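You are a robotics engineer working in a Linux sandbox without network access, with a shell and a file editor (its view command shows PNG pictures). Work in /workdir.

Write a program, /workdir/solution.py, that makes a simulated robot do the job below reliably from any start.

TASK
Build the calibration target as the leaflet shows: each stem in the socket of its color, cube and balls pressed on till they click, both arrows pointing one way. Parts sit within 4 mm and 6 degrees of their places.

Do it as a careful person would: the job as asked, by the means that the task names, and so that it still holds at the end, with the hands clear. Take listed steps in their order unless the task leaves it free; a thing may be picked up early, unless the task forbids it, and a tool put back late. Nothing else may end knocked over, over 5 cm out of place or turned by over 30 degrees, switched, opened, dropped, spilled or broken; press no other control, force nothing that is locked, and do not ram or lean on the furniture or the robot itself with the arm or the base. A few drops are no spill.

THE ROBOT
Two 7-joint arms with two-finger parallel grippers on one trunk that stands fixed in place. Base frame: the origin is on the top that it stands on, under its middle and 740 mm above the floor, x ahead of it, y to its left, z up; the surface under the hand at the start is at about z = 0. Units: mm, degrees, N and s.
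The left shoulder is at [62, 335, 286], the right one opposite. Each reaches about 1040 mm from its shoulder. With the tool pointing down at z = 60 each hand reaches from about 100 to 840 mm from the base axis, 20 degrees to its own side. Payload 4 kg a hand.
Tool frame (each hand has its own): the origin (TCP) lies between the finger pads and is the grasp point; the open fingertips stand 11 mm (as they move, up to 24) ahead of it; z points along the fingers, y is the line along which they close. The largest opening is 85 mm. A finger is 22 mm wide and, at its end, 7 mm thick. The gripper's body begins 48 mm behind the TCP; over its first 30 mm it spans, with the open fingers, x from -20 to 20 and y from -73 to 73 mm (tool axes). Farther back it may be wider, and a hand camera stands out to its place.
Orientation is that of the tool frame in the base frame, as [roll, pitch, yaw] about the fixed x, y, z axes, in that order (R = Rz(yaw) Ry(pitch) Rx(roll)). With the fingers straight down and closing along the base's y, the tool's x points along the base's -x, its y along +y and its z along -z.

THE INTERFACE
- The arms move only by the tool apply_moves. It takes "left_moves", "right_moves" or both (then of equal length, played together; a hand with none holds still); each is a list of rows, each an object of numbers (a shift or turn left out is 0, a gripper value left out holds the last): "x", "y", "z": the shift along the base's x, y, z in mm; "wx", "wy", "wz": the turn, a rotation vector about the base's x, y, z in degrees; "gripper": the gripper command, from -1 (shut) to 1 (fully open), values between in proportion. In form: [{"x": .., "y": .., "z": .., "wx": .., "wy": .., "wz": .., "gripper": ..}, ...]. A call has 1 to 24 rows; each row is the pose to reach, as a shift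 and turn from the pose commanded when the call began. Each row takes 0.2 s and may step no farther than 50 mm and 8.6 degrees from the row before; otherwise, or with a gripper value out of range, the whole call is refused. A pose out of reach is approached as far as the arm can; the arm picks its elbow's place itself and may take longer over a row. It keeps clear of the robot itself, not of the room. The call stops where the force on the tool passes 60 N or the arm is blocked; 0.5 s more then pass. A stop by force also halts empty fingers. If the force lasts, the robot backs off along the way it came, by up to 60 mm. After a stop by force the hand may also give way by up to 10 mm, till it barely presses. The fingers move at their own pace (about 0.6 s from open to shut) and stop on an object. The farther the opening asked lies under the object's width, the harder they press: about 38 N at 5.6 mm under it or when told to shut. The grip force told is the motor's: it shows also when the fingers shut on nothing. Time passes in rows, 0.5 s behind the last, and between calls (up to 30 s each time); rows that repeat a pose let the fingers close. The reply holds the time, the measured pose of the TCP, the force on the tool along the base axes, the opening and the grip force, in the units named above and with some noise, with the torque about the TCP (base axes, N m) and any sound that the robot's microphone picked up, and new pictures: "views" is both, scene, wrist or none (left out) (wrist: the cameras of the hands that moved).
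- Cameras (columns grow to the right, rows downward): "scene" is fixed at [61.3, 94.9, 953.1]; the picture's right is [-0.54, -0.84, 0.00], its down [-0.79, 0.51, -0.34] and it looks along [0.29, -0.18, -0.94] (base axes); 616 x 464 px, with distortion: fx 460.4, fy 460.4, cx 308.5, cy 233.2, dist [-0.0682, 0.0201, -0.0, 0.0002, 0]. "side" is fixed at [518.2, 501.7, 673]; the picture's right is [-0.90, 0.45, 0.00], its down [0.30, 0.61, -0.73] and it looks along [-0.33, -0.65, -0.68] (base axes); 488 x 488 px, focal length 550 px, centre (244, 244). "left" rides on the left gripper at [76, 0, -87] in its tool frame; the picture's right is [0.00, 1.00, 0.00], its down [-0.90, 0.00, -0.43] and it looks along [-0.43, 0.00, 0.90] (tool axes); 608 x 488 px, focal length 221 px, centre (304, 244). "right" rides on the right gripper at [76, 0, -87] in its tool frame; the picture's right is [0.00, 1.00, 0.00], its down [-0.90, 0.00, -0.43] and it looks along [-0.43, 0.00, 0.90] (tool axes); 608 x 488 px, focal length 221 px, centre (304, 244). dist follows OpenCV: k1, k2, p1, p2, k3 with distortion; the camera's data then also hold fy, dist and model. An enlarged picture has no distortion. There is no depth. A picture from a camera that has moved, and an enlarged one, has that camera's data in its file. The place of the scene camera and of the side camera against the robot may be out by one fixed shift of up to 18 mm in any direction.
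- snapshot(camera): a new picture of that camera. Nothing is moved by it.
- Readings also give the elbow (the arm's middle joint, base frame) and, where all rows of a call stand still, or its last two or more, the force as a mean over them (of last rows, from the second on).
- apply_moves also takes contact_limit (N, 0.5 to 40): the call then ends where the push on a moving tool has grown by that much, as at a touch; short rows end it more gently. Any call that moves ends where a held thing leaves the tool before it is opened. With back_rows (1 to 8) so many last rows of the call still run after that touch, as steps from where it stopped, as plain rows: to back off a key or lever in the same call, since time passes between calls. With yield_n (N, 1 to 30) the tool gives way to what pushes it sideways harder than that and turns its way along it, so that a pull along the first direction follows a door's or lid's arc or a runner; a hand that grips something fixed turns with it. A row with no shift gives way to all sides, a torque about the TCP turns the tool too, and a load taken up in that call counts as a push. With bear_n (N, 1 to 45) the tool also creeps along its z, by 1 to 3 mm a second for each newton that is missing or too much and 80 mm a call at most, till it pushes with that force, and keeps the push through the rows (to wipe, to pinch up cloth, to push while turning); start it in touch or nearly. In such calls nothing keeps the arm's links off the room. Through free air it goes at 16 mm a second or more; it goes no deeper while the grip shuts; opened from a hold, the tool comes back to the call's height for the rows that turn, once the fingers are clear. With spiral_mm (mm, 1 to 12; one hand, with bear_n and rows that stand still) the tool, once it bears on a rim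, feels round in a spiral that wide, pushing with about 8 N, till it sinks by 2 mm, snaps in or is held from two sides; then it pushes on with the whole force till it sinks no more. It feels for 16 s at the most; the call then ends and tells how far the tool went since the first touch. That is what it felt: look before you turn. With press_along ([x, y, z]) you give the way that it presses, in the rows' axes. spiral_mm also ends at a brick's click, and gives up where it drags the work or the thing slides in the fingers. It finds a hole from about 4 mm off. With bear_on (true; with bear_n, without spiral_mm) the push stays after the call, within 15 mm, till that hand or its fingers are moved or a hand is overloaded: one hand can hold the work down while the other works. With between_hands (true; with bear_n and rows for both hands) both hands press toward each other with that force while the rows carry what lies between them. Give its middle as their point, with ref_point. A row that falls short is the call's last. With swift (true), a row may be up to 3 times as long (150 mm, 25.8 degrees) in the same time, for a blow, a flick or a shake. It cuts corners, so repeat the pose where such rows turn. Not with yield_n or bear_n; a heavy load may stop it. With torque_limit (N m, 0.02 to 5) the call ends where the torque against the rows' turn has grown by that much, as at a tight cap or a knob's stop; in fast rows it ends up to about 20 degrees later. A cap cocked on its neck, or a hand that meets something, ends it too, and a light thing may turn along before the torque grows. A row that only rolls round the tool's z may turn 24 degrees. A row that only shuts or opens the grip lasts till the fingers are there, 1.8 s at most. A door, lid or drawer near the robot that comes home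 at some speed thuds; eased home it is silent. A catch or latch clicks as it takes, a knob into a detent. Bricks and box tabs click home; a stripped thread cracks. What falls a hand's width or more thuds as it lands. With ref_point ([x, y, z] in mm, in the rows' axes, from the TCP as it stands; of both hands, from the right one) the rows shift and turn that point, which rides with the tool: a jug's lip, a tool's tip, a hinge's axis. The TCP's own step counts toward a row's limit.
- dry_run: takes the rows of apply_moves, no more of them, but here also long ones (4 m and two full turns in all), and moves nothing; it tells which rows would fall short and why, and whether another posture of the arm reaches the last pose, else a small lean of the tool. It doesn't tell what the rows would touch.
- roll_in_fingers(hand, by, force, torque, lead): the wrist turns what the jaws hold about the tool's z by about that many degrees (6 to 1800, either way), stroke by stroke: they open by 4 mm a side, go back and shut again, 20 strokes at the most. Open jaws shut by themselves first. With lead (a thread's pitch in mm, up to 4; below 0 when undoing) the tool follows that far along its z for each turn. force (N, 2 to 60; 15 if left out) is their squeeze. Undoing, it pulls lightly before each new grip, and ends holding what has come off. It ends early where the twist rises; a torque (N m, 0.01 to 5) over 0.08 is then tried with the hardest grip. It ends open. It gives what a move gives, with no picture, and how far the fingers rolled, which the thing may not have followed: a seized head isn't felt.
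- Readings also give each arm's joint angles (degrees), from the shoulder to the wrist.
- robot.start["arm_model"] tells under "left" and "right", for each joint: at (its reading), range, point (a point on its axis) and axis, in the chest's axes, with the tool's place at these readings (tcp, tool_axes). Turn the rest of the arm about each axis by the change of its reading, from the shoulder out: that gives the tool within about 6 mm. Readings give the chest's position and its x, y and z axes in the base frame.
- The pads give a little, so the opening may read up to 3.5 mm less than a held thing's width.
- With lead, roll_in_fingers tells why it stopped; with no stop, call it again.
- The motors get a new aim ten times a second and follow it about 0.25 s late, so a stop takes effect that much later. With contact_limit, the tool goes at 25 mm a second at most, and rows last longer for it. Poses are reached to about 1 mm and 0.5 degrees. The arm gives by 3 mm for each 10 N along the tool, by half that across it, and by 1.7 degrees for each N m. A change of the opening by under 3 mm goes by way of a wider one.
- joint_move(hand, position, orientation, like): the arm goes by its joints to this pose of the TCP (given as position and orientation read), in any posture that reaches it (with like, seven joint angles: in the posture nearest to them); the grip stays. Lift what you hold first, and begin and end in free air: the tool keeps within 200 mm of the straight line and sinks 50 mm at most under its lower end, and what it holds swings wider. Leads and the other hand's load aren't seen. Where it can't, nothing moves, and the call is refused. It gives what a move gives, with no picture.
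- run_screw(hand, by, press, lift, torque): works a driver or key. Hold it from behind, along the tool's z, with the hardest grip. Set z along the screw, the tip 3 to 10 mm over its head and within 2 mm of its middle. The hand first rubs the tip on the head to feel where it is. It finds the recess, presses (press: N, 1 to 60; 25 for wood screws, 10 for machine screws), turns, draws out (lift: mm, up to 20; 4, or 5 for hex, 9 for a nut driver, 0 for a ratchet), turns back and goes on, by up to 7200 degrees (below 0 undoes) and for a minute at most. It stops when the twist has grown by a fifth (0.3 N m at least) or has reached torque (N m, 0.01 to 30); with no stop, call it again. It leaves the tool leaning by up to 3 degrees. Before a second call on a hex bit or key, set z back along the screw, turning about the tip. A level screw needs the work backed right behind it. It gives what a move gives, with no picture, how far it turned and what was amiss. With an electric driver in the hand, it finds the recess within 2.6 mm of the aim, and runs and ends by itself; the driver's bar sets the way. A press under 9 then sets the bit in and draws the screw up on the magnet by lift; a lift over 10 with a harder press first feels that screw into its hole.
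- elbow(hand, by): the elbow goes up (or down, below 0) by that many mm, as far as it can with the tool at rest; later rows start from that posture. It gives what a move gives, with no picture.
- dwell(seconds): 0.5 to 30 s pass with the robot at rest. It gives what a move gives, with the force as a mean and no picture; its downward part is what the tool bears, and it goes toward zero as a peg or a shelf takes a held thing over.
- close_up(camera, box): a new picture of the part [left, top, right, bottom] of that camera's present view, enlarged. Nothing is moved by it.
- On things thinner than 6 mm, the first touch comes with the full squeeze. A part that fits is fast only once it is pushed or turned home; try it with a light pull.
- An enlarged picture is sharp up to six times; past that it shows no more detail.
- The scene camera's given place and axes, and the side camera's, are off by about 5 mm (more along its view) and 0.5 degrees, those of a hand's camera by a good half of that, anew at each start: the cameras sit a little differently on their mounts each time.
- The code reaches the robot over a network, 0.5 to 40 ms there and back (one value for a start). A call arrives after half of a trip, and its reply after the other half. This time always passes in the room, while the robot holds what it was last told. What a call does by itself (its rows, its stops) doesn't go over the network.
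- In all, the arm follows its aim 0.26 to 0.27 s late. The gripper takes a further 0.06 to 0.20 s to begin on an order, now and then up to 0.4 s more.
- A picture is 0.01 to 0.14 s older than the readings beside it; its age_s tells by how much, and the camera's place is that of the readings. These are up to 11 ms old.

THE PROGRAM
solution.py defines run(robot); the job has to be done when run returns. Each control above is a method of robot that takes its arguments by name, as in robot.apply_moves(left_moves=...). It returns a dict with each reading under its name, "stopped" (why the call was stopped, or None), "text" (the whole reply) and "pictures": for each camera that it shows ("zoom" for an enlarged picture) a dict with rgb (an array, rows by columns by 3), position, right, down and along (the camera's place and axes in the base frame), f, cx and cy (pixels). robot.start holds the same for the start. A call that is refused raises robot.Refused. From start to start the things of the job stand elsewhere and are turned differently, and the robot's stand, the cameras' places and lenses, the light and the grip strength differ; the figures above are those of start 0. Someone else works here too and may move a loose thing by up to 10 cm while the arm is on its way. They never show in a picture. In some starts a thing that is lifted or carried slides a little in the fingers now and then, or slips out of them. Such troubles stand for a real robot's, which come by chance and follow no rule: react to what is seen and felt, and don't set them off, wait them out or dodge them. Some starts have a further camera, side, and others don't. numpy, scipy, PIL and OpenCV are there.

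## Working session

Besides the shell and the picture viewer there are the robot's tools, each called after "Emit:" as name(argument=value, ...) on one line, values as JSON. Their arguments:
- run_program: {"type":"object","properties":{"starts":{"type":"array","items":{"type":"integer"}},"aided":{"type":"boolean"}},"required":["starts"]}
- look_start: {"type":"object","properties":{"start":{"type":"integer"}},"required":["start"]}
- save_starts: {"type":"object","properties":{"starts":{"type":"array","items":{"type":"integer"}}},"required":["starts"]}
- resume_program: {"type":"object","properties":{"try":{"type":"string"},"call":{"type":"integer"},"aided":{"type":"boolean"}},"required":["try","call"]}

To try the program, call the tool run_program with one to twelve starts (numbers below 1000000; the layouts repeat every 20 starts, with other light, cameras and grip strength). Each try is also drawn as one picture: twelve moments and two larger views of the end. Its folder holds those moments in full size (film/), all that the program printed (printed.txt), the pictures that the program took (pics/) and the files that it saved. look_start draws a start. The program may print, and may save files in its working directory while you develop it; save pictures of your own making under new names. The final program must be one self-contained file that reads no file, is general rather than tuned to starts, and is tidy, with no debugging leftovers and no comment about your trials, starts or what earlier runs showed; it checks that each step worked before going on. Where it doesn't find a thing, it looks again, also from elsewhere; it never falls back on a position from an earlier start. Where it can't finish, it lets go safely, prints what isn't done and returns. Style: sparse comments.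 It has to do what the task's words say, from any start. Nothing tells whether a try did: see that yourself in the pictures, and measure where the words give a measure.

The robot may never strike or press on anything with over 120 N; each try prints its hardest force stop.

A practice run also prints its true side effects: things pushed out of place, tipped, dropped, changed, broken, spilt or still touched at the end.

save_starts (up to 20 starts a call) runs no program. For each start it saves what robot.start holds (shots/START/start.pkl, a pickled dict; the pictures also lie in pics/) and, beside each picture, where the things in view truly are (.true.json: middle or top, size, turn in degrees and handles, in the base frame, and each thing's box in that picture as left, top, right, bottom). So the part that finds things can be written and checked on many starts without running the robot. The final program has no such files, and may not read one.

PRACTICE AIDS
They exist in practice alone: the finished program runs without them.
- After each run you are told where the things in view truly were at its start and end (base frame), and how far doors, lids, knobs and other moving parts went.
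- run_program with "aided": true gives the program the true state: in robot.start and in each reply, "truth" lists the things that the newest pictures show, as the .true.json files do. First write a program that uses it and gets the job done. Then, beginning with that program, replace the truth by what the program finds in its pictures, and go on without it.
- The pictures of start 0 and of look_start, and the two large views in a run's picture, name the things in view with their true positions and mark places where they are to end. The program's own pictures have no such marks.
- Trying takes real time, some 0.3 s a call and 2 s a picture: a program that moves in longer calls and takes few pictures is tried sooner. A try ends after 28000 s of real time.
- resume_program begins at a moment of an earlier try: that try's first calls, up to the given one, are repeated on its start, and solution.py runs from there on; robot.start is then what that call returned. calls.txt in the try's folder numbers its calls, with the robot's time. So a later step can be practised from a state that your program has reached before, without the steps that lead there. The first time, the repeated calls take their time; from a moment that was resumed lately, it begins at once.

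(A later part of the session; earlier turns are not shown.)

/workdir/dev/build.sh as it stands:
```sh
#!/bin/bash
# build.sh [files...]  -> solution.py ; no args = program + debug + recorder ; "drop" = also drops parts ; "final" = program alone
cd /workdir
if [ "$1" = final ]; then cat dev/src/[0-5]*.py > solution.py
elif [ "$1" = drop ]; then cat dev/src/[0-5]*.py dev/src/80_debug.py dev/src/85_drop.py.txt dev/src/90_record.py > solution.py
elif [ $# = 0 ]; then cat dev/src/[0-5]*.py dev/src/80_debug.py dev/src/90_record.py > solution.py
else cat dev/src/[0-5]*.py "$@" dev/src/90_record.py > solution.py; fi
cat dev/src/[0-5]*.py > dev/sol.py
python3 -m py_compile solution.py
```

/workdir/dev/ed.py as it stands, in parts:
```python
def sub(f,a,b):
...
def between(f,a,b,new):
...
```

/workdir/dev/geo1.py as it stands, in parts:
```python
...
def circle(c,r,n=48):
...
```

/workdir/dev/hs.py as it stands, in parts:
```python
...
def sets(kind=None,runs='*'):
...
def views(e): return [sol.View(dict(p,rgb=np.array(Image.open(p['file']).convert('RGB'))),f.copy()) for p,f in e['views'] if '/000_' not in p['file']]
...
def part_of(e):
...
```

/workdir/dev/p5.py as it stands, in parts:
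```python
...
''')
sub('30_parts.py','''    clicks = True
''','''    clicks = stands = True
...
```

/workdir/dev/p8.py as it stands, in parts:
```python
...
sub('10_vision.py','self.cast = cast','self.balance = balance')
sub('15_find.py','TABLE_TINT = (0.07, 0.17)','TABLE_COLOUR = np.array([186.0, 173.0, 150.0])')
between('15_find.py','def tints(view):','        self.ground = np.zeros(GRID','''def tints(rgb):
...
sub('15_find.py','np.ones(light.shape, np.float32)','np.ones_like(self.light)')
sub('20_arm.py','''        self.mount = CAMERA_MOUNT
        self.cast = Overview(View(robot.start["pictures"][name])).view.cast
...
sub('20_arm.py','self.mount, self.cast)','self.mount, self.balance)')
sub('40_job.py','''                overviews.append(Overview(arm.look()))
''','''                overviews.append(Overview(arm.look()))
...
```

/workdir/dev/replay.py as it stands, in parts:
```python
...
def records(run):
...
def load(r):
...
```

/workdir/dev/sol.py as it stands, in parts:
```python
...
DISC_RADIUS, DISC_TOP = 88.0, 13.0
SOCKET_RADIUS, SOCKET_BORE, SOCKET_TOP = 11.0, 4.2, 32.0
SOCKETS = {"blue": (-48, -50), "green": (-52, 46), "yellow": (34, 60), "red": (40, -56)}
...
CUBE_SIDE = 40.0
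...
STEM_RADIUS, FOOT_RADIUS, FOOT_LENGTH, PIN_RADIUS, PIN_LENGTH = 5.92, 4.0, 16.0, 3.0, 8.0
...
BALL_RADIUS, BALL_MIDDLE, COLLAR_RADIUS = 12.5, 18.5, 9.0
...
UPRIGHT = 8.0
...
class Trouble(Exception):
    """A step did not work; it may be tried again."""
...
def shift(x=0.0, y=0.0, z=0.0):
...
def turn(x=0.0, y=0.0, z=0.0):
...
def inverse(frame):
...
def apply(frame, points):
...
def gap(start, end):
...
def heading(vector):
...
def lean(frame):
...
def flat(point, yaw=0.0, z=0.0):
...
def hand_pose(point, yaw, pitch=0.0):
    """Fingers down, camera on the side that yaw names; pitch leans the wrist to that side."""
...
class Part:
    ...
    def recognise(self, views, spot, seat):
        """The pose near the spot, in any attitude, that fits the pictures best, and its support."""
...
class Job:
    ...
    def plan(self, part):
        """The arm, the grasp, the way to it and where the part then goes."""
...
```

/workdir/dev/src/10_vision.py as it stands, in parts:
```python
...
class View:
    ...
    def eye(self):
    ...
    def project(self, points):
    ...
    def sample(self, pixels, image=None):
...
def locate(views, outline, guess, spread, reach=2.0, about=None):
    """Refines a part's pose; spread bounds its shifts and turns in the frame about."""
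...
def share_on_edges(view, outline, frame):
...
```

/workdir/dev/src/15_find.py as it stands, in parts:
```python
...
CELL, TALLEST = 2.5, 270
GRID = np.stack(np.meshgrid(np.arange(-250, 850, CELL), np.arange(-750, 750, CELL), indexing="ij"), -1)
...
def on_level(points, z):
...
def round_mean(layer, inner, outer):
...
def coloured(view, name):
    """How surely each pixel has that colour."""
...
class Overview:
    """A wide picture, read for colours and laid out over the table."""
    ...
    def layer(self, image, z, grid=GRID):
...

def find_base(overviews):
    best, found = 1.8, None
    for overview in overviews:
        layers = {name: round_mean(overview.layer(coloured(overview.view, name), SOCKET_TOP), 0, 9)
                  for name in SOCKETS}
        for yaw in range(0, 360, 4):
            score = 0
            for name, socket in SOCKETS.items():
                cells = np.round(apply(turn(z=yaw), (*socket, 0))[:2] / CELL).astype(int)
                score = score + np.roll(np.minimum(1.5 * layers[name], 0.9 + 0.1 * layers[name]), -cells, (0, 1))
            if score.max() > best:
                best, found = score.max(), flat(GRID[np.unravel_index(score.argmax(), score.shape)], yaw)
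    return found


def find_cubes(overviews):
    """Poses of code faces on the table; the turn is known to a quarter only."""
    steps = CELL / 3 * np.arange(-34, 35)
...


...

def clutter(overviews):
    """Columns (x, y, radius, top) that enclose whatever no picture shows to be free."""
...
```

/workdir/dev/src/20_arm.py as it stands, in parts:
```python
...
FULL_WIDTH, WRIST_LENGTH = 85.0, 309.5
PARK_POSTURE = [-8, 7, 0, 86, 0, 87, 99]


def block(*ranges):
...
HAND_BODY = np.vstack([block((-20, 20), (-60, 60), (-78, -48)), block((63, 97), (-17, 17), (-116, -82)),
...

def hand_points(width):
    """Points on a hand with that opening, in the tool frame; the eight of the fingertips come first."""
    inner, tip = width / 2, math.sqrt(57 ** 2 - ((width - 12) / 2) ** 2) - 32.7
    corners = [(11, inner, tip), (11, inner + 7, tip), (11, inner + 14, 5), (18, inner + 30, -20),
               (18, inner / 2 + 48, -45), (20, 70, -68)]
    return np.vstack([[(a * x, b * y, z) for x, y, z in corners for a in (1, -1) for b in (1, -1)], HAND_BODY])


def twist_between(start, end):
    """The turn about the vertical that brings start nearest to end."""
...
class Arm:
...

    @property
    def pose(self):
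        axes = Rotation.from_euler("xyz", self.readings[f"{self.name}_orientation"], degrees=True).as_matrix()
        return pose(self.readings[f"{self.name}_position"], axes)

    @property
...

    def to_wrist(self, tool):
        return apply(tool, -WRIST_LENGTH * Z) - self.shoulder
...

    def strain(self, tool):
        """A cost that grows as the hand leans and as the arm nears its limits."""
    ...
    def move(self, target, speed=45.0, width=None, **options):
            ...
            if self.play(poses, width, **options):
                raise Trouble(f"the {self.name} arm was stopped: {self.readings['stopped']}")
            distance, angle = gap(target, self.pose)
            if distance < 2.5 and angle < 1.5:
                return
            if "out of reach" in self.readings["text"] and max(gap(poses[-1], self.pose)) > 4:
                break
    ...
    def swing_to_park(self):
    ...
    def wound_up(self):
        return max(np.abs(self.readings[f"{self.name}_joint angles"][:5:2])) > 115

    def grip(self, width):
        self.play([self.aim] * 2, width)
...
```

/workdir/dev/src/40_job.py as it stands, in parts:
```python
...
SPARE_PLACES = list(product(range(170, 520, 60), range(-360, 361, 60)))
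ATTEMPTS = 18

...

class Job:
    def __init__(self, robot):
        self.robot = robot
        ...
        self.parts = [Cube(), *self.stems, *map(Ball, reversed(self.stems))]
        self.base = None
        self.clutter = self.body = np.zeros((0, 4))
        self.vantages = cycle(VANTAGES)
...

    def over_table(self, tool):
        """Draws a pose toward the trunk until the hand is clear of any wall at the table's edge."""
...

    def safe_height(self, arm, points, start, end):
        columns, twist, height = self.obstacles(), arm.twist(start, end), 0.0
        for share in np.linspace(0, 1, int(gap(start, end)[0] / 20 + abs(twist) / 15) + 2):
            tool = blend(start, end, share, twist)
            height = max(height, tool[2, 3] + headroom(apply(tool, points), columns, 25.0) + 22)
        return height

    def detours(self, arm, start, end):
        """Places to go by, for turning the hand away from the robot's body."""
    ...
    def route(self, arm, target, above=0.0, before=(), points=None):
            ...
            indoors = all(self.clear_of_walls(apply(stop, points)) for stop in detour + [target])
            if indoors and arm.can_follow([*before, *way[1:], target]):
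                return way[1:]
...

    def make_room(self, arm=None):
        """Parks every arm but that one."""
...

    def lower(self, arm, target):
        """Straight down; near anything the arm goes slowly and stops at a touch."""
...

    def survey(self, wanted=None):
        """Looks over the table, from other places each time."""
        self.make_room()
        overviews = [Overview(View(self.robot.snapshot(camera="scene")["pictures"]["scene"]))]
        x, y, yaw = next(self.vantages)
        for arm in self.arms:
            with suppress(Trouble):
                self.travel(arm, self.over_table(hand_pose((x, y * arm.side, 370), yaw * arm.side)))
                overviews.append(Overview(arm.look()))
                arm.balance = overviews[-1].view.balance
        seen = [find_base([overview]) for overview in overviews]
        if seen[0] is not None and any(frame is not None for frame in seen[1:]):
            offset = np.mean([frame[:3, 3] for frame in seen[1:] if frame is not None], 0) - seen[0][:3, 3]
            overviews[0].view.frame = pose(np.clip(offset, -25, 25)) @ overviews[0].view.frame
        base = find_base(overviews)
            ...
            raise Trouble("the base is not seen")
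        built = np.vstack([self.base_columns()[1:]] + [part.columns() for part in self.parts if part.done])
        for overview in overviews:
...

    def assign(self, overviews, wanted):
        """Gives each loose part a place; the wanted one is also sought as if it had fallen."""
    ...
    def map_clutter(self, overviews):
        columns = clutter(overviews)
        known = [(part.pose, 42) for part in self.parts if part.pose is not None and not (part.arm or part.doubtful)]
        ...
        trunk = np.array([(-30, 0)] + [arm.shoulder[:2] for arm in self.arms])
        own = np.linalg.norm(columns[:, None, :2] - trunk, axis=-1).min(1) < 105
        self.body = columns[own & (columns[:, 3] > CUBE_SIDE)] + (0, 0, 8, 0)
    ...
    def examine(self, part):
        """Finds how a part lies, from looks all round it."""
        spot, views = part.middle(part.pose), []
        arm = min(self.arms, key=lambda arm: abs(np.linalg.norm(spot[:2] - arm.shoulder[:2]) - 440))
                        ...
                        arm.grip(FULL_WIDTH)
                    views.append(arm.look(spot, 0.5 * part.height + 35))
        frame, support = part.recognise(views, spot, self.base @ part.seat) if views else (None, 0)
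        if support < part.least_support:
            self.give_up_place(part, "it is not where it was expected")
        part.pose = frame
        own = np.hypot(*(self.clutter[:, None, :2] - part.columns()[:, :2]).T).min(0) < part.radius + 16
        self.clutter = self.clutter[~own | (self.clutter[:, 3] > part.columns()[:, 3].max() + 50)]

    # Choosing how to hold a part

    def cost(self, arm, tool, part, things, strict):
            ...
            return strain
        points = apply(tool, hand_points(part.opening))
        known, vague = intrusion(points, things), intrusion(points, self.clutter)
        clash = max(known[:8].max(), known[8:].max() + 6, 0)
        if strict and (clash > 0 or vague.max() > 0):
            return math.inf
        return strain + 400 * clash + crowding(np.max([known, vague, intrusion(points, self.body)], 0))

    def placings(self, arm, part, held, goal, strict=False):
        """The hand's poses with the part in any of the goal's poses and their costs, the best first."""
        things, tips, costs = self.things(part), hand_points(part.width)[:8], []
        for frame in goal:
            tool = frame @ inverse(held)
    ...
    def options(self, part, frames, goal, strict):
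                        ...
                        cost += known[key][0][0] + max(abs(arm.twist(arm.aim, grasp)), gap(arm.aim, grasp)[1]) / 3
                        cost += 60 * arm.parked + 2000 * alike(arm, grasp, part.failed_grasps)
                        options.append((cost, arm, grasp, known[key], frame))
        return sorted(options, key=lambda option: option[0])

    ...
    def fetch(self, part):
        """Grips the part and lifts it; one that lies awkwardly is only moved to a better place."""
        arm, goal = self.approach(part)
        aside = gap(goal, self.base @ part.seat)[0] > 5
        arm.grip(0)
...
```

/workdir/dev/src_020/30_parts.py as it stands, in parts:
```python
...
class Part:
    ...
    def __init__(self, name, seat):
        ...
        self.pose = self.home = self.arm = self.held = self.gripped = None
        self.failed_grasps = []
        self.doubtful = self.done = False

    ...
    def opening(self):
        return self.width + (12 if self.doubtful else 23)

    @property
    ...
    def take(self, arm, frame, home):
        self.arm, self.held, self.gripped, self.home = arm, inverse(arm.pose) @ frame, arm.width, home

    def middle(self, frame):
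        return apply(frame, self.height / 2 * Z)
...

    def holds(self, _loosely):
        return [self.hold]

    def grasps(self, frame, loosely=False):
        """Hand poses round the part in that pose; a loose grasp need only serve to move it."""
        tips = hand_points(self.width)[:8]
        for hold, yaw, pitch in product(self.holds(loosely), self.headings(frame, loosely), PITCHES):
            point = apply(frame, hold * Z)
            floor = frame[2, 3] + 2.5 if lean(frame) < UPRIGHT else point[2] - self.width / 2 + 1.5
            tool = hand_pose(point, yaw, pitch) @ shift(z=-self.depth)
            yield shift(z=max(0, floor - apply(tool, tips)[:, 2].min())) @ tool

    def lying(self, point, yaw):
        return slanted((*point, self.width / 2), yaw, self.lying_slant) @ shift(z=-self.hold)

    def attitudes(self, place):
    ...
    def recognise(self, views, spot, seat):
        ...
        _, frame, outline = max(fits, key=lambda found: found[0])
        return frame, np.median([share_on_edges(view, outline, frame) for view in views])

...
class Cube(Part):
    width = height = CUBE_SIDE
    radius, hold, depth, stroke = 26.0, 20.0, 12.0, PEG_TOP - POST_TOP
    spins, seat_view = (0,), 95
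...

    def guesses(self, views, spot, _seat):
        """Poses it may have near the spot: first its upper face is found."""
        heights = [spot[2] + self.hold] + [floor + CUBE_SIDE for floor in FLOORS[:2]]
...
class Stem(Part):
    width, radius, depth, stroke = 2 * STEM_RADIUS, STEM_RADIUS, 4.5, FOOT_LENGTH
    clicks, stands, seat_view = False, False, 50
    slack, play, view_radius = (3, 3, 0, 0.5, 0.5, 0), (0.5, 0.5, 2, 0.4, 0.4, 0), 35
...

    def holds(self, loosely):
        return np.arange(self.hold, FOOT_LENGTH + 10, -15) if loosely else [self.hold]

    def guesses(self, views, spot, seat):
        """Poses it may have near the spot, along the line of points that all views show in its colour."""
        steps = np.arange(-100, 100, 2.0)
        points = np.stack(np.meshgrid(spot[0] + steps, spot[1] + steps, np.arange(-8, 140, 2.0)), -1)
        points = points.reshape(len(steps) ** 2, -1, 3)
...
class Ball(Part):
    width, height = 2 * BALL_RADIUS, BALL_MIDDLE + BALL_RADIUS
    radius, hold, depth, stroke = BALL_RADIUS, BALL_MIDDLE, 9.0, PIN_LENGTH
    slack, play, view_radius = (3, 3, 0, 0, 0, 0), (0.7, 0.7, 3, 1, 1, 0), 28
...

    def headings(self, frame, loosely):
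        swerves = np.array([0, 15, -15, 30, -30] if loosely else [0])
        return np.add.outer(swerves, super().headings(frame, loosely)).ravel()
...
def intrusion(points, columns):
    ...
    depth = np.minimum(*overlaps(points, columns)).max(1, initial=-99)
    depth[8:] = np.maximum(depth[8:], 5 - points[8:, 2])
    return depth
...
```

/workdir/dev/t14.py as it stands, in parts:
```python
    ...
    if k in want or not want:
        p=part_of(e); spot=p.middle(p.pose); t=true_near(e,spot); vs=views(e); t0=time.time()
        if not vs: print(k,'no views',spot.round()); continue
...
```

```bash
cd /workdir/dev; cp -r src src_028; cat > p9.py <<'E'
from ed import *
# ---- fingertips
between('20_arm.py','def hand_points(width):','def twist_between','''def hand_points(width):
    """Points on a hand with that opening, in the tool frame, from the fingertips up."""
    inner, tip = width / 2, math.sqrt(57 ** 2 - ((width - 12) / 2) ** 2) - 32.7
    edges = [(11, inner, tip), (11, inner + 7, tip), (11, inner + 14, 5), (18, inner + 30, -20),
             (18, inner / 2 + 48, -45), (20, 70, -68)]
    return np.vstack([[(a * x, b * y, z) for x, y, z in edges for a in (1, 0, -1) for b in (1, -1)], HAND_BODY])


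''')
sub('20_arm.py','PARK_POSTURE = [-8, 7, 0, 86, 0, 87, 99]\n','PARK_POSTURE = [-8, 7, 0, 86, 0, 87, 99]\nTIPS, FINGERS = 12, 18\n')
sub('20_arm.py','from the fingertips up."""','the first TIPS lie on its fingertips."""')
sub('20_arm.py','in the tool frame, the first','in the tool frame; the first')
sub('30_parts.py','hand_points(self.width)[:8]','hand_points(self.width)[:TIPS]')
sub('30_parts.py','depth[8:] = np.maximum(depth[8:], 5 - points[8:, 2])','depth[TIPS:] = np.maximum(depth[TIPS:], 5 - points[TIPS:, 2])')
sub('40_job.py','hand_points(part.width)[:8]','hand_points(part.width)[:TIPS]')
# ---- force, unwinding
sub('20_arm.py','''                raise Trouble(f"the {self.name} arm was stopped: {self.readings['stopped']}")
''','''                raise Trouble(f"the {self.name} arm was stopped: {self.readings['stopped']}")
            if np.linalg.norm(self.force) > 15:
                self.play([pose(np.clip(0.4 * self.force, -20, 20)) @ self.pose] * 2)
                raise Trouble(f"the {self.name} hand has met something")
''')
sub('20_arm.py','''    def to_wrist(self, tool):''','''    @property
    def force(self):
        return np.array(self.readings[f"{self.name}_wrist_force"], float)

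    def to_wrist(self, tool):''')
sub('20_arm.py','[:5:2])) > 115','[:5:2])) > (50 if self.parked else 115)')
sub('20_arm.py','''    def grip(self, width):''','''    def near_park(self, points):
        """Whether any of the points is where this hand waits."""
        offsets = points - self.park[:3, 3]
        return ((np.hypot(*offsets[:, :2].T) < 130) & (offsets[:, 2] > -55)).any()

    def grip(self, width):''')
between('40_job.py','    def safe_height(','    def detours','''    def safe_height(self, arm, points, start, end):
        columns = self.obstacles()
        return max(tool[2, 3] + headroom(apply(tool, points), columns, 25.0) + 22 for tool in arm.sweep(start, end))

''')
sub('20_arm.py','''    def strain(self, tool):''','''    def sweep(self, start, end):
        """Close-set poses on the way from start to end."""
        twist = self.twist(start, end)
        shares = np.linspace(0, 1, int(gap(start, end)[0] / 20 + abs(twist) / 15) + 2)
        return [blend(start, end, share, twist) for share in shares]

    def strain(self, tool):''')
sub('40_job.py','''            if indoors and arm.can_follow(''','''            apart = not any(self.other(arm).near_park(apply(tool, points))
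                            for leg in zip(way[1:], way[2:] or way[1:]) for tool in arm.sweep(*leg))
            if indoors and apart and arm.can_follow(''')
sub('40_job.py','''    def over_table(self, tool):''','''    def other(self, arm):
        return self.arms[arm is self.arms[0]]

    def over_table(self, tool):''')
between('40_job.py','    def make_room(','    def lower(','''    def park(self, arm):
        if not arm.parked:
            with suppress(Trouble):
                self.follow(arm, self.route(arm, arm.park) or [])
        if not arm.parked or arm.wound_up:
            arm.swing_to_park()

    def make_room(self, arm=None):
        """Parks every arm but that one."""
        for other in self.arms * 2:
            if other is not arm and not other.parked:
                self.park(other)

''')
sub('40_job.py','''        arm, goal = self.approach(part)
''','''        for arm in self.arms:
            if arm.wound_up:
                self.park(arm)
        arm, goal = self.approach(part)
''')
between('40_job.py','''        points = apply(tool, hand_points(part.opening))
''','    def placings(','''        points = apply(tool, hand_points(part.opening))
        if self.other(arm).near_park(points + 100 * Z):
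            return math.inf
        known, vague = intrusion(points, things), intrusion(points, self.clutter)
        clash = max(known[:TIPS].max(), known[TIPS:].max() + 6, 0)
        clash += np.maximum(intrusion(points[:FINGERS], part.surroundings), 0).sum() * (not part.arm)
        if strict and (clash > 0 or vague.max() > 0):
            return math.inf
        return strain + 400 * clash + crowding(np.max([known, vague, intrusion(points, self.body)], 0))

''')
# ---- base
between('15_find.py','def find_base(','def find_cubes','''def find_base(overviews):
    best, found = 1.8, None
    for overview in overviews:
        layers = {name: round_mean(overview.layer(coloured(overview.view, name), SOCKET_TOP), 0, 9)
                  for name in SOCKETS}
        gaps = round_mean(overview.layer(overview.table, DISC_TOP), DISC_RADIUS - 16, DISC_RADIUS - 2)
        for yaw in range(0, 360, 4):
            score = -4 * gaps
            for name, socket in SOCKETS.items():
                cells = np.round(apply(turn(z=yaw), (*socket, 0))[:2] / CELL).astype(int)
                score += np.roll(np.minimum(1.5 * layers[name], 0.9 + 0.1 * layers[name]), -cells, (0, 1))
            if score.max() > best:
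                best, found = score.max(), flat(GRID[np.unravel_index(score.argmax(), score.shape)], yaw)
    return found


''')
between('40_job.py','    def survey(','        built = np.vstack(','''    def survey(self, wanted=None):
        """Looks over the table, from other places each time."""
        self.make_room()
        overviews = [Overview(View(self.robot.snapshot(camera="scene")["pictures"]["scene"], self.scene_frame))]
        x, y, yaw = next(self.vantages)
        for arm in self.arms:
            with suppress(Trouble):
                self.travel(arm, self.over_table(hand_pose((x, y * arm.side, 370), yaw * arm.side)))
                overviews.append(Overview(arm.look()))
                arm.balance = overviews[-1].view.balance
        if self.scene_frame is None:
            self.scene_frame = line_up(*overviews)
        self.place_base(overviews)
''')
sub('40_job.py','''    def assign(self, overviews, wanted):''','''    def place_base(self, overviews):
        """Keeps the base's place unless another fits the pictures better."""
        def support(frame):
            return sum(locate([overview.view], self.base_outline, frame, (5, 5, 5, 0, 0, 3), 4.0)[1]
                       for overview in overviews)

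        base = find_base(overviews)
        if base is not None and (self.base is None or support(base) > support(self.base) + 0.2):
            self.set_base(base)
        if self.base is None:
            raise Trouble("the base is not seen")

    def assign(self, overviews, wanted):''')
sub('15_find.py','def find_cubes(','''def line_up(scene, *others):
    """Shifts the scene camera to agree with the others about the base; gives its pose if it could."""
    base, *seen = (find_base([overview]) for overview in (scene, *others))
    seen = [frame[:3, 3] for frame in seen if frame is not None]
    if base is None or not seen:
        return None
    scene.view.frame = pose(np.clip(np.mean(seen, 0) - base[:3, 3], -25, 25)) @ scene.view.frame
    return scene.view.frame


def find_cubes(''')
sub('40_job.py','''        self.base = None
''','''        self.base = self.scene_frame = None
''')
# ---- fine clutter
between('15_find.py','def clutter(',None,'''def clutter(overviews, grid, radius, levels):
    """Columns (x, y, radius, top) that enclose whatever no picture shows to be free."""
    solid, top = np.ones(grid.shape[:2], bool), np.zeros(grid.shape[:2])
    for z in levels:
        for overview in overviews:
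            solid &= overview.layer(overview.table, z, grid) < 0.5
        top[solid] = z + 5
    return np.c_[grid[top > 0], np.full((top > 0).sum(), radius), top[top > 0]]


def distances(columns, others):
    """How far each column stands from the nearest of the others."""
    return np.linalg.norm(columns[:, None, :2] - others[:, :2], axis=-1).min(1)


''')
sub('40_job.py','columns = clutter(overviews)','columns = clutter(overviews, GRID[::6, ::6], 10.0, range(5, TALLEST, 15))')
sub('40_job.py','own = np.linalg.norm(columns[:, None, :2] - trunk, axis=-1).min(1) < 105','own = distances(columns, trunk) < 105')
sub('40_job.py','spot, views = part.middle(part.pose), []','spot, views, overviews = part.middle(part.pose), [], []')
sub('40_job.py','''                    views.append(arm.look(spot, 0.5 * part.height + 35))
''','''                    views.append(arm.look(spot, 0.5 * part.height + 35))
                    overviews.append(Overview(arm.look()))
''')
between('40_job.py','''        own = np.hypot(*(self.clutter''','    # Choosing how','''        self.map_surroundings(part, overviews)

    def map_surroundings(self, part, overviews):
        """Replaces the rough clutter next to a part by a fine map of where the fingers cannot go."""
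        own = part.columns()
        rough = distances(self.clutter, own) < part.radius + 16
        self.clutter = self.clutter[~rough | (self.clutter[:, 3] > own[:, 3].max() + 50)]
        steps = np.arange(-100, 100, 3.0)
        grid = np.stack(np.meshgrid(steps, steps), -1) + part.middle(part.pose)[:2]
        columns = clutter(overviews, grid, 3.0, (6, 13, 20))
        away = distances(columns, own) - part.radius
        on_table = own[:, 2].min() > 0 and apply(part.pose, part.hull())[:, 2].min() < 8
        outside = distances(columns, self.base[None, :2, 3]) > DISC_RADIUS + 5
        part.surroundings = columns[(away > 4) & (away < 40) & outside & on_table]

''')
sub('40_job.py','on_table = own[:, 2].min() > 0 and apply(','on_table = apply(')
sub('30_parts.py','''        self.failed_grasps = []
''','''        self.failed_grasps, self.surroundings = [], np.zeros((0, 4))
''')
sub('30_parts.py','''arm.width, home
''','''arm.width, home
        self.surroundings = self.surroundings[:0]
''')
sub('40_job.py',' * (not part.arm)\n','\n')
# ---- support per view
sub('30_parts.py','''np.median([share_on_edges(view, outline, frame) for view in views])''','''np.median([locate([view], outline, frame, (0.4, 0.4, 0.4, 1, 1, 1), 1.0)[1] for view in views])''')
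# ---- loose ball grasps
sub('30_parts.py','''        return self.width + (12 if self.doubtful else 23)
''','''        return self.span + 12 if self.doubtful else self.width + 23
''')
sub('30_parts.py','''    width = height = CUBE_SIDE
''','''    width = span = height = CUBE_SIDE
''')
sub('30_parts.py','''    width, radius, depth, stroke = 2 * STEM_RADIUS, STEM_RADIUS, 4.5, FOOT_LENGTH
''','''    width = span = 2 * STEM_RADIUS
    radius, depth, stroke = STEM_RADIUS, 4.5, FOOT_LENGTH
''')
sub('30_parts.py','''    width, height = 2 * BALL_RADIUS, BALL_MIDDLE + BALL_RADIUS
''','''    width = 2 * BALL_RADIUS
    span = height = BALL_MIDDLE + BALL_RADIUS
''')
between('30_parts.py','    def holds(self, _loosely):','    def lying(','''    def holds(self, _loosely):
        """Pairs of a height on the part and a sidestep of the pads."""
        return [(self.hold, 0)]

    def grasps(self, frame, loosely=False):
        """Hand poses round the part in that pose; a loose grasp need only serve to move it."""
        tips = hand_points(self.width)[:TIPS]
        floor = frame[2, 3] + 2.5 if lean(frame) < UPRIGHT else None
        for (hold, sidestep), yaw, pitch in product(self.holds(loosely), self.headings(frame, loosely), PITCHES):
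            point = apply(frame, hold * Z)
            floor = frame[2, 3] + 2.5 if lean(frame) < UPRIGHT else max(point[2] - self.width / 2, 0) + 1.5
            tool = hand_pose(point, yaw, pitch) @ shift(x=sidestep, z=-self.depth)
            yield shift(z=max(0, floor - apply(tool, tips)[:, 2].min())) @ tool

''')
sub('30_parts.py','''        floor = frame[2, 3] + 2.5 if lean(frame) < UPRIGHT else None
''','')
sub('30_parts.py','''        return np.arange(self.hold, FOOT_LENGTH + 10, -15) if loosely else [self.hold]
''','''        return [(hold, 0) for hold in np.arange(self.hold, FOOT_LENGTH + 4, -10)[:None if loosely else 1]]
''')
between('30_parts.py','''    def headings(self, frame, loosely):
        swerves''','    def guesses(self, views, spot, _seat):\n        """Poses it may have near the spot: first its sphere','''    def holds(self, loosely):
        return [(self.height / 2, sidestep) for sidestep in (0, 4, -4)] if loosely else [(self.hold, 0)]

    def headings(self, frame, loosely):
        return range(0, 360, 15) if loosely else super().headings(frame, loosely)

''')
sub('40_job.py','''                        cost += 60 * arm.parked + 2000 * alike(arm, grasp, part.failed_grasps)
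''','''                        cost += 60 * arm.parked + 2000 * alike(arm, grasp, part.failed_grasps)
                        cost += 500 * sum(same_spot(grasp, other) for _, other in part.failed_grasps)
''')
sub('40_job.py','''class Job:
''','''def same_spot(grasp, other):
    """Whether the fingertips come down on about the same places."""
    return abs(grasp[:3, 1] @ other[:3, 1]) > 0.98 and np.linalg.norm(apply(grasp, 15 * Z) - apply(other, 15 * Z)) < 7


class Job:
''')
sub('40_job.py','ATTEMPTS = 18','ATTEMPTS = 30')
E
python3 p9.py && ./build.sh && cat t19.py && cat > t27.py <<'E'
# base finder on all harvested surveys
from hs import *
import sys
for e in sets('survey',sys.argv[1]):
    O=[Overview(v) for v in views(e)]
    tb=[t for t in e['truth'] if t['name']=='target base']
    if not tb: continue
    f=lambda B: '  -' if B is None else '%3.0f'%np.hypot(*(B[:2,3]-tb[0]['centre'][:2]))
    print(e['run'],int(e['t']),sum(p[2] for p in e['state']['parts']),[f(find_base([o])) for o in O],f(find_base(O)),flush=True)
E
python3 t27.py '028*'; python3 t27.py '019_start2[07]'
```

```text
# plan offline from harvested examine results (dry runs always pass)
from hs import *
from replay import records,load
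import sys,time
starts={}
for k,e in enumerate(sets('examine')):
    if k not in (0,10,13,20,26,39,53,58,59,72,18): continue
    p0=part_of(e); T,s=p0.recognise(views(e),p0.middle(p0.pose),e['state']['base']@p0.seat)
    class R:
        class Refused(Exception): pass
        start=load(records('/workdir/runs/'+e['run'])[1][0][2])
        def dry_run(s,**k): return {'text':''}
    j=Job(R()); j.make_room=lambda *a:None; st=e['state']; j.base,j.clutter,j.body=st['base'],st['clutter'],st['body']
    for a in j.arms: a.aim=a.park; a.readings[a.name+'_position']=a.park[:3,3]
    for q,(n,P,done,doubt) in zip(j.parts,st['parts']):
        q.pose,q.done,q.doubtful=P,done,doubt
        if n==e['part']: part=q
    part.pose,part.doubtful=T,True
    own = np.hypot(*(j.clutter[:, None, :2] - part.columns()[:, :2]).T).min(0) < part.radius + 16
    j.clutter = j.clutter[~own | (j.clutter[:, 3] > part.columns()[:, 3].max() + 50)]
    print(k,part.name[:8],part.middle(T).round(),round(lean(T)),'axis',round(heading(T[:3,2])))
    for step in range(4):
        t=time.time()
        try: arm,g,way,goal=j.plan(part)
        except Trouble as tr: print('   ',tr); break
        tool=goal@inverse(part.pose)@g
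        print('   ',arm.name,'grasp y%.0f tilt %.0f camz %.1f'%(heading(g[:3,0]),180-lean(g),g[2,0]),'-> goal',goal[:3,3].round(),'lean %.0f'%lean(goal),'hand tilt %.0f camz %.1f'%(180-lean(tool),tool[2,0]),'%.1fs'%(time.time()-t))
        if gap(goal,j.base@part.seat)[0]<5: break
        part.pose=goal
028_start154 19 0 ['  4', '  4', '  3']   3
028_start154 525 6 ['  3', '  1', '  1']   1
028_start218 12 0 ['  2', '  4', '  2']   2
028_start218 238 5 ['  2', '  2', '  1']   2
028_start218 1098 8 [' 45', '545', '  4']  45
028_start46 9 0 ['  9', '  3', '  3']   3
028_start46 254 6 ['  3', '  2', '  1']   3
028_start46 360 8 [' 29', '345', '  3']  29
019_start20 11 0 ['  2', '  5', '  5']   2
019_start20 232 5 ['  3', '  0', '  2']   3
019_start20 295 6 ['  6', '  -', '  0']   6
019_start20 332 6 ['  3', '  2', '  2']   3
019_start20 487 6 ['  6', '  2', '  2']   6
019_start20 521 6 ['  6', '  3', '  0']   6
019_start20 710 8 ['  5', '  3', '  2']   5
019_start20 756 8 ['  6', '  0', '  2']   6
019_start20 811 8 ['  6', '  -', '  0']   6
019_start20 856 8 ['  5', '  3', '  2']   5
019_start20 905 8 ['  3', '  2', '  2']   3
019_start27 9 0 ['  4', '  3', '  0']   4
019_start27 79 0 ['  5', '  0', '  0']   5
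019_start27 169 1 ['  2', '  3', '  3']   2
019_start27 363 3 ['  3', '  0', '  0']   3
019_start27 404 3 ['  3', '  3', '  3']   3
019_start27 450 3 ['  3', '  0', '  3']   3
```

```bash
cd /workdir/dev; python3 - <<'E'
from ed import *
sub('15_find.py','''    seen = [frame[:3, 3] for frame in seen if frame is not None]
    if base is None or not seen:
        return None
''','''    seen = [frame[:3, 3] for frame in seen if base is not None and frame is not None and gap(base, frame)[0] < 40]
    if not seen:
        return None
''')
E
./build.sh; cat > t28.py <<'E'
# plan offline from harvested examines (dry runs always pass); draws the fine map
from hs import *
from replay import records,load
import sys,time,sol
ims=[]
for a in sys.argv[1:]:
    run,t=a.split(':')
    e=min(sets('examine',run),key=lambda e:abs(e['t']-float(t)))
    vs=views(e); wide=[v for v in vs if v.focal[0]<230]; vs=[v for v in vs if v.focal[0]>=230]
    sv=[Overview(v) for v in views(next(sets('survey',run)))]
    for v in vs: v.balance=sv[1 if np.allclose(0,0) and v.eye[1]>0 else 2].view.balance
    p0=part_of(e); T,s=p0.recognise(vs,p0.middle(p0.pose),e['state']['base']@p0.seat)
    class R:
        class Refused(Exception): pass
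        start=load(records('/workdir/runs/'+e['run'])[1][0][2])
        def dry_run(s,**k): return {'text':''}
    j=Job(R()); j.make_room=lambda *a:None; st=e['state']; j.base,j.clutter,j.body=st['base'],st['clutter'],st['body']
    for a in j.arms: a.aim=a.park; a.readings[a.name+'_position']=a.park[:3,3]
    for q,(n,P,done,doubt) in zip(j.parts,st['parts']):
        q.pose,q.done,q.doubtful=P,done,doubt
        if n==e['part']: part=q
    part.pose,part.doubtful=T,True
    if wide: O=[Overview(v) for v in wide]
    else:
        wb=sol.white_balance; sol.white_balance=lambda v:v.balance; O=[Overview(v) for v in vs]; sol.white_balance=wb
    j.map_surroundings(part,O)
    print(run,part.name[:8],part.middle(T).round(),round(lean(T)),'axis',round(heading(T[:3,2])),'sup %.2f'%s,len(part.surroundings))
    c=part.middle(T); G=np.stack(np.meshgrid(np.arange(-90,90,.4),np.arange(-90,90,.4)),-1)+c[:2]
    im=vs[0].sample(vs[0].project(on_level(G,8))).astype(np.uint8).copy(); px=lambda q:tuple(int(x) for x in (np.array(q[:2])-c[:2]+90)/.4)
    for q in part.surroundings: cv2.circle(im,px(q),2,(255,0,0),-1)
    for step in range(4):
        t=time.time()
        try: arm,g,way,goal=j.plan(part)
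        except Trouble as tr: print('   ',tr); break
        if step==0:
            for q in apply(g,hand_points(part.opening))[:FINGERS]: cv2.circle(im,px(q),3,(0,255,0) if q[2]<14 else (0,0,255),-1)
        tool=goal@inverse(part.pose)@g
        print('   ',arm.name,'grasp y%.0f tilt %.0f camz %.1f'%(heading(g[:3,0]),180-lean(g),g[2,0]),'-> goal',goal[:3,3].round(),'lean %.0f'%lean(goal),'hand tilt %.0f camz %.1f'%(180-lean(tool),tool[2,0]),'%.1fs'%(time.time()-t))
        if gap(goal,j.base@part.seat)[0]<5: break
        part.pose=goal; part.surroundings=part.surroundings[:0]
    ims.append(im)
sheet(ims,3)
E
python3 t28.py 028_start46:335 028_start154:550 028_start218:363 028_start154:125; sed -i 's/vs=views(e); t0/vs=[v for v in views(e) if v.focal[0]>230]; t0/' t14.py; python3 t14.py 2>&1 | awk '{print $2,$3,$4,$5,$6}' | sort | awk '{k=$1" "$2" "$3; sub(/ sup.*/,"",k); for(i=1;i<=NF;i++) if($i=="sup") a[k]=a[k]" "$(i+1)} END{for(k in a) print k":"a[k]}' | sort
```

```text
028_start46 ball on  [294. 126.  12.] 79 axis -11 sup 0.90 1103
    left grasp y-90 tilt 12 camz 0.2 -> goal [423. 347.   9.] lean 78 hand tilt 12 camz 0.2 18.7s
    left grasp y-45 tilt 33 camz 0.5 -> goal [350. 300.   0.] lean 0 hand tilt 46 camz -0.7 0.2s
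    left grasp y-75 tilt 0 camz 0.0 -> goal [ 234. -100.  132.] lean 0 hand tilt 0 camz 0.0 0.6s
028_start154 ball on  [ 264. -131.   11.] 81 axis 59 sup 0.68 294
    left grasp y-45 tilt 22 camz 0.4 -> goal [ 243. -253.    9.] lean 78 hand tilt 22 camz 0.4 14.8s
    left grasp y-45 tilt 33 camz 0.5 -> goal [ 290. -300.    0.] lean 0 hand tilt 46 camz -0.7 0.2s
    right grasp y45 tilt 12 camz -0.2 -> goal [ 336. -206.   92.] lean 0 hand tilt 12 camz -0.2 0.9s
028_start218 ball on  [335. 227.  11.] 79 axis -61 sup 0.73 424
    left grasp y180 tilt 0 camz 0.0 -> goal [397. 287.   9.] lean 78 hand tilt 1 camz -0.0 8.4s
    left grasp y45 tilt 45 camz -0.7 -> goal [470. 240.   0.] lean 0 hand tilt 34 camz 0.6 0.2s
    left grasp y-75 tilt 0 camz 0.0 -> goal [ 271. -166.  132.] lean 0 hand tilt 0 camz -0.0 0.5s
028_start154 blue ste [ 413. -145.   21.] 90 axis -58 sup 0.70 0
    right grasp y-58 tilt 22 camz -0.4 -> goal [  98. -132.    6.] lean 90 hand tilt 22 camz -0.4 4.7s
    right grasp y45 tilt 45 camz -0.7 -> goal [419. -96.  16.] lean 0 hand tilt 45 camz 0.7 0.2s
ball o TRUE: 0.28 0.30 0.60 0.61 0.62 0.62 0.63 0.64 0.67 0.67 0.68 0.68 0.68 0.69 0.70 0.71 0.71 0.72 0.72 0.72 0.73 0.73 0.73 0.74 0.75 0.75 0.77 0.78 0.78 0.78 0.78 0.79 0.81 0.81 0.81 0.81 0.83 0.88 0.89 0.90 0.90 0.90 0.90 0.90 0.95
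ball o none: 0.41 0.43
blue s TRUE: 0.75 0.75 0.79 0.83 0.84 0.84 0.85 0.86 0.91
blue s none: 0.70
cube TRUE: 0.99 0.99
green TRUE: 0.65 0.68 0.69 0.70
green none: 0.73 0.75
red st TRUE: 0.73 0.77
red st none: 0.89
yellow TRUE: 0.74 0.76 0.77 0.78 0.80 0.84 0.87 0.87 0.90 0.90
yellow none: 0.52
```

View /workdir/dev/m.png

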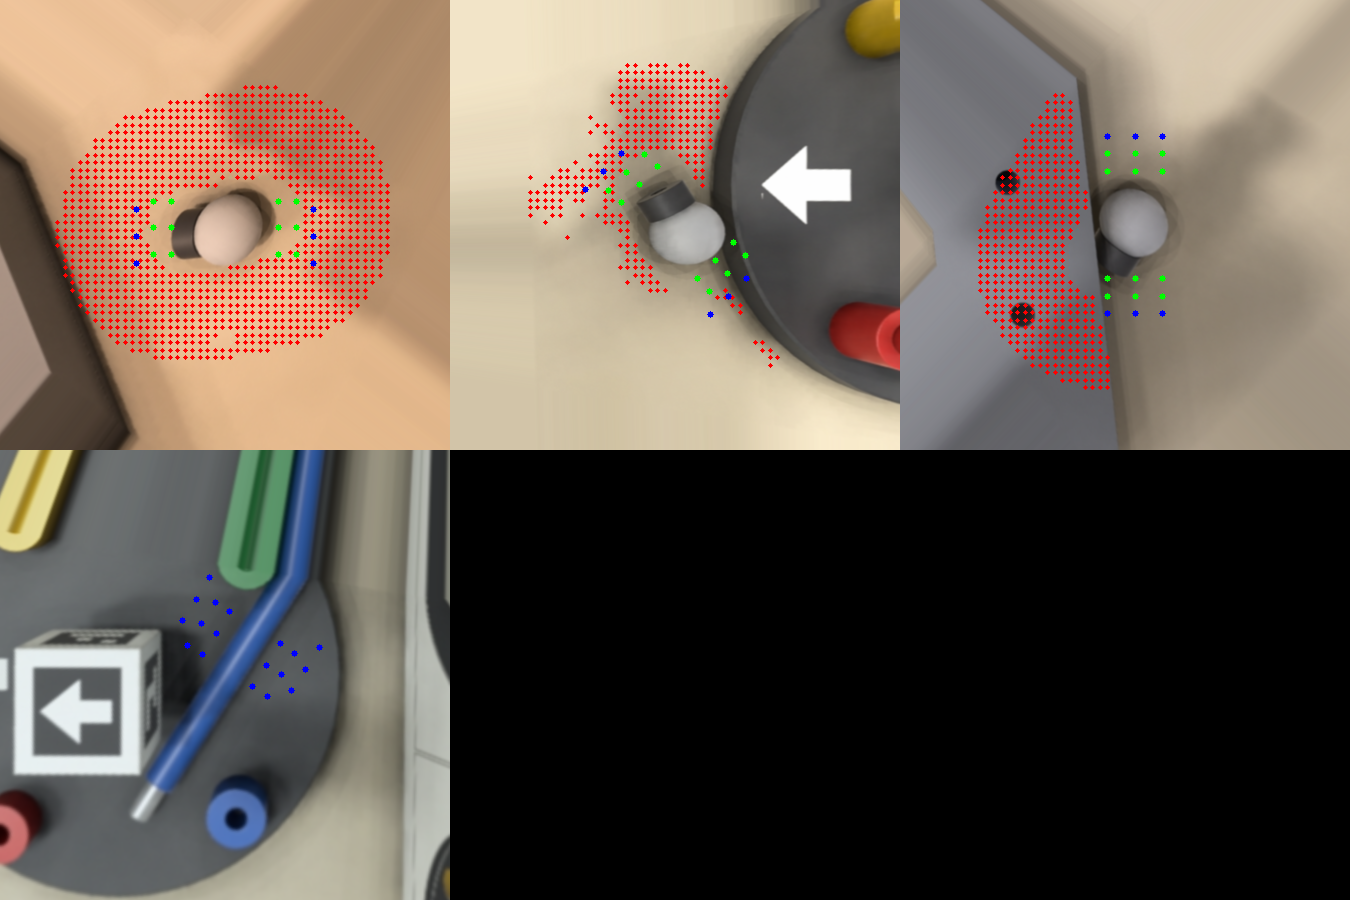

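```bash
cd /workdir/dev; python3 - <<'E'
from ed import *
between('40_job.py','''        clash = max(known[:TIPS]''','    def placings(','''        clash = max(4 * known[:TIPS].max(), known[TIPS:].max() + 6, 0)
        clash += min(np.maximum(intrusion(points[:FINGERS], part.surroundings), 0).sum() / 3, 4)
        if strict and (clash > 0 or vague.max() > 0):
            return math.inf
        return strain + 400 * clash + crowding(np.max([known, vague, intrusion(points, self.body)], 0))

''')
s=open('t28.py').read()
s=s.replace("    for v in vs: v.balance=sv[1 if np.allclose(0,0) and v.eye[1]>0 else 2].view.balance\n","""    wb=sol.white_balance
    for v in vs:
        sc=[]
        for o in sv[1:]: sol.white_balance=lambda v:o.view.balance; sc.append(Overview(v).table.mean())
        v.balance=sv[1+int(np.argmax(sc))].view.balance
    sol.white_balance=wb
""")
open('t28.py','w').write(s)
E
./build.sh; python3 t28.py 028_start46:335 028_start154:550 028_start218:363;  python3 t14.py 2>&1 | grep -E "ball.*TRUE sup 0.[2345]"
```

```text
028_start46 ball on  [294. 126.  12.] 79 axis -11 sup 0.90 0
    right grasp y-11 tilt 22 camz -0.4 -> goal [350. 180.   0.] lean 0 hand tilt 57 camz 0.8 0.2s
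    left grasp y-90 tilt 0 camz 0.0 -> goal [ 234. -100.  132.] lean 0 hand tilt 0 camz 0.0 0.9s
028_start154 ball on  [ 264. -131.   11.] 81 axis 59 sup 0.68 0
    left grasp y-165 tilt 0 camz 0.0 -> goal [ 243. -253.    9.] lean 78 hand tilt 2 camz -0.0 6.1s
    left grasp y-45 tilt 33 camz 0.5 -> goal [ 290. -300.    0.] lean 0 hand tilt 46 camz -0.7 0.2s
    right grasp y45 tilt 12 camz -0.2 -> goal [ 336. -206.   92.] lean 0 hand tilt 12 camz -0.2 0.8s
028_start218 ball on  [335. 227.  11.] 79 axis -61 sup 0.73 424
    left grasp y180 tilt 0 camz 0.0 -> goal [397. 287.   9.] lean 78 hand tilt 1 camz -0.0 8.3s
    left grasp y45 tilt 45 camz -0.7 -> goal [470. 240.   0.] lean 0 hand tilt 34 camz 0.6 0.2s
    left grasp y-75 tilt 0 camz 0.0 -> goal [ 271. -166.  132.] lean 0 hand tilt 0 camz -0.0 0.5s
51 ball o TRUE sup 0.30 (array([  2.,  -1., -65.]), 45, 0) 1.9s
79 ball o TRUE sup 0.28 (array([ -1.,   2., -85.]), 46, 0) 1.9s
```

View /workdir/dev/m.png

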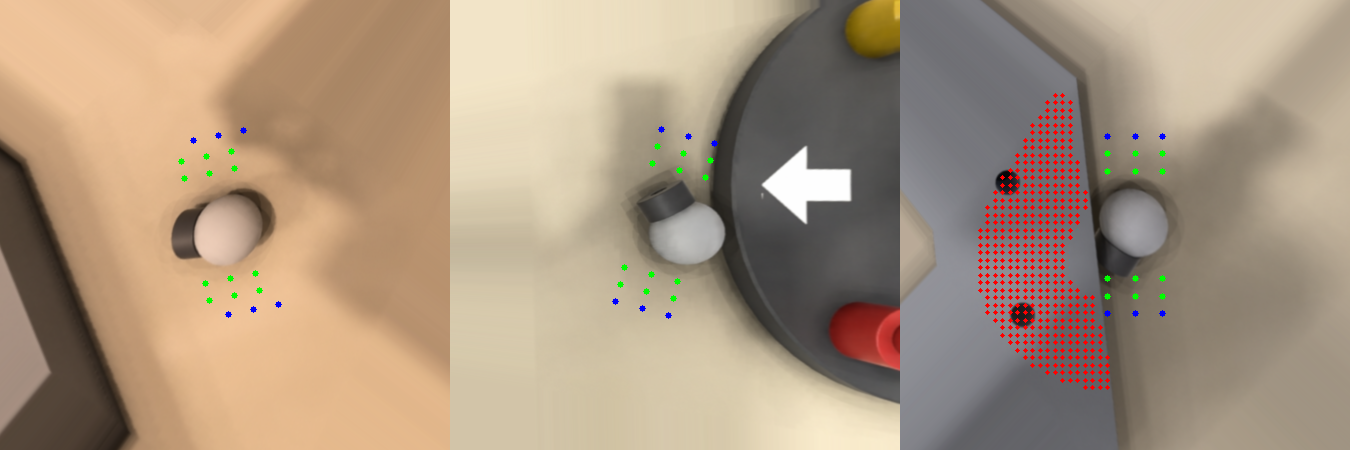

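```bash
cd /workdir/dev; ./build.sh drop
```

```text
(no output)
```

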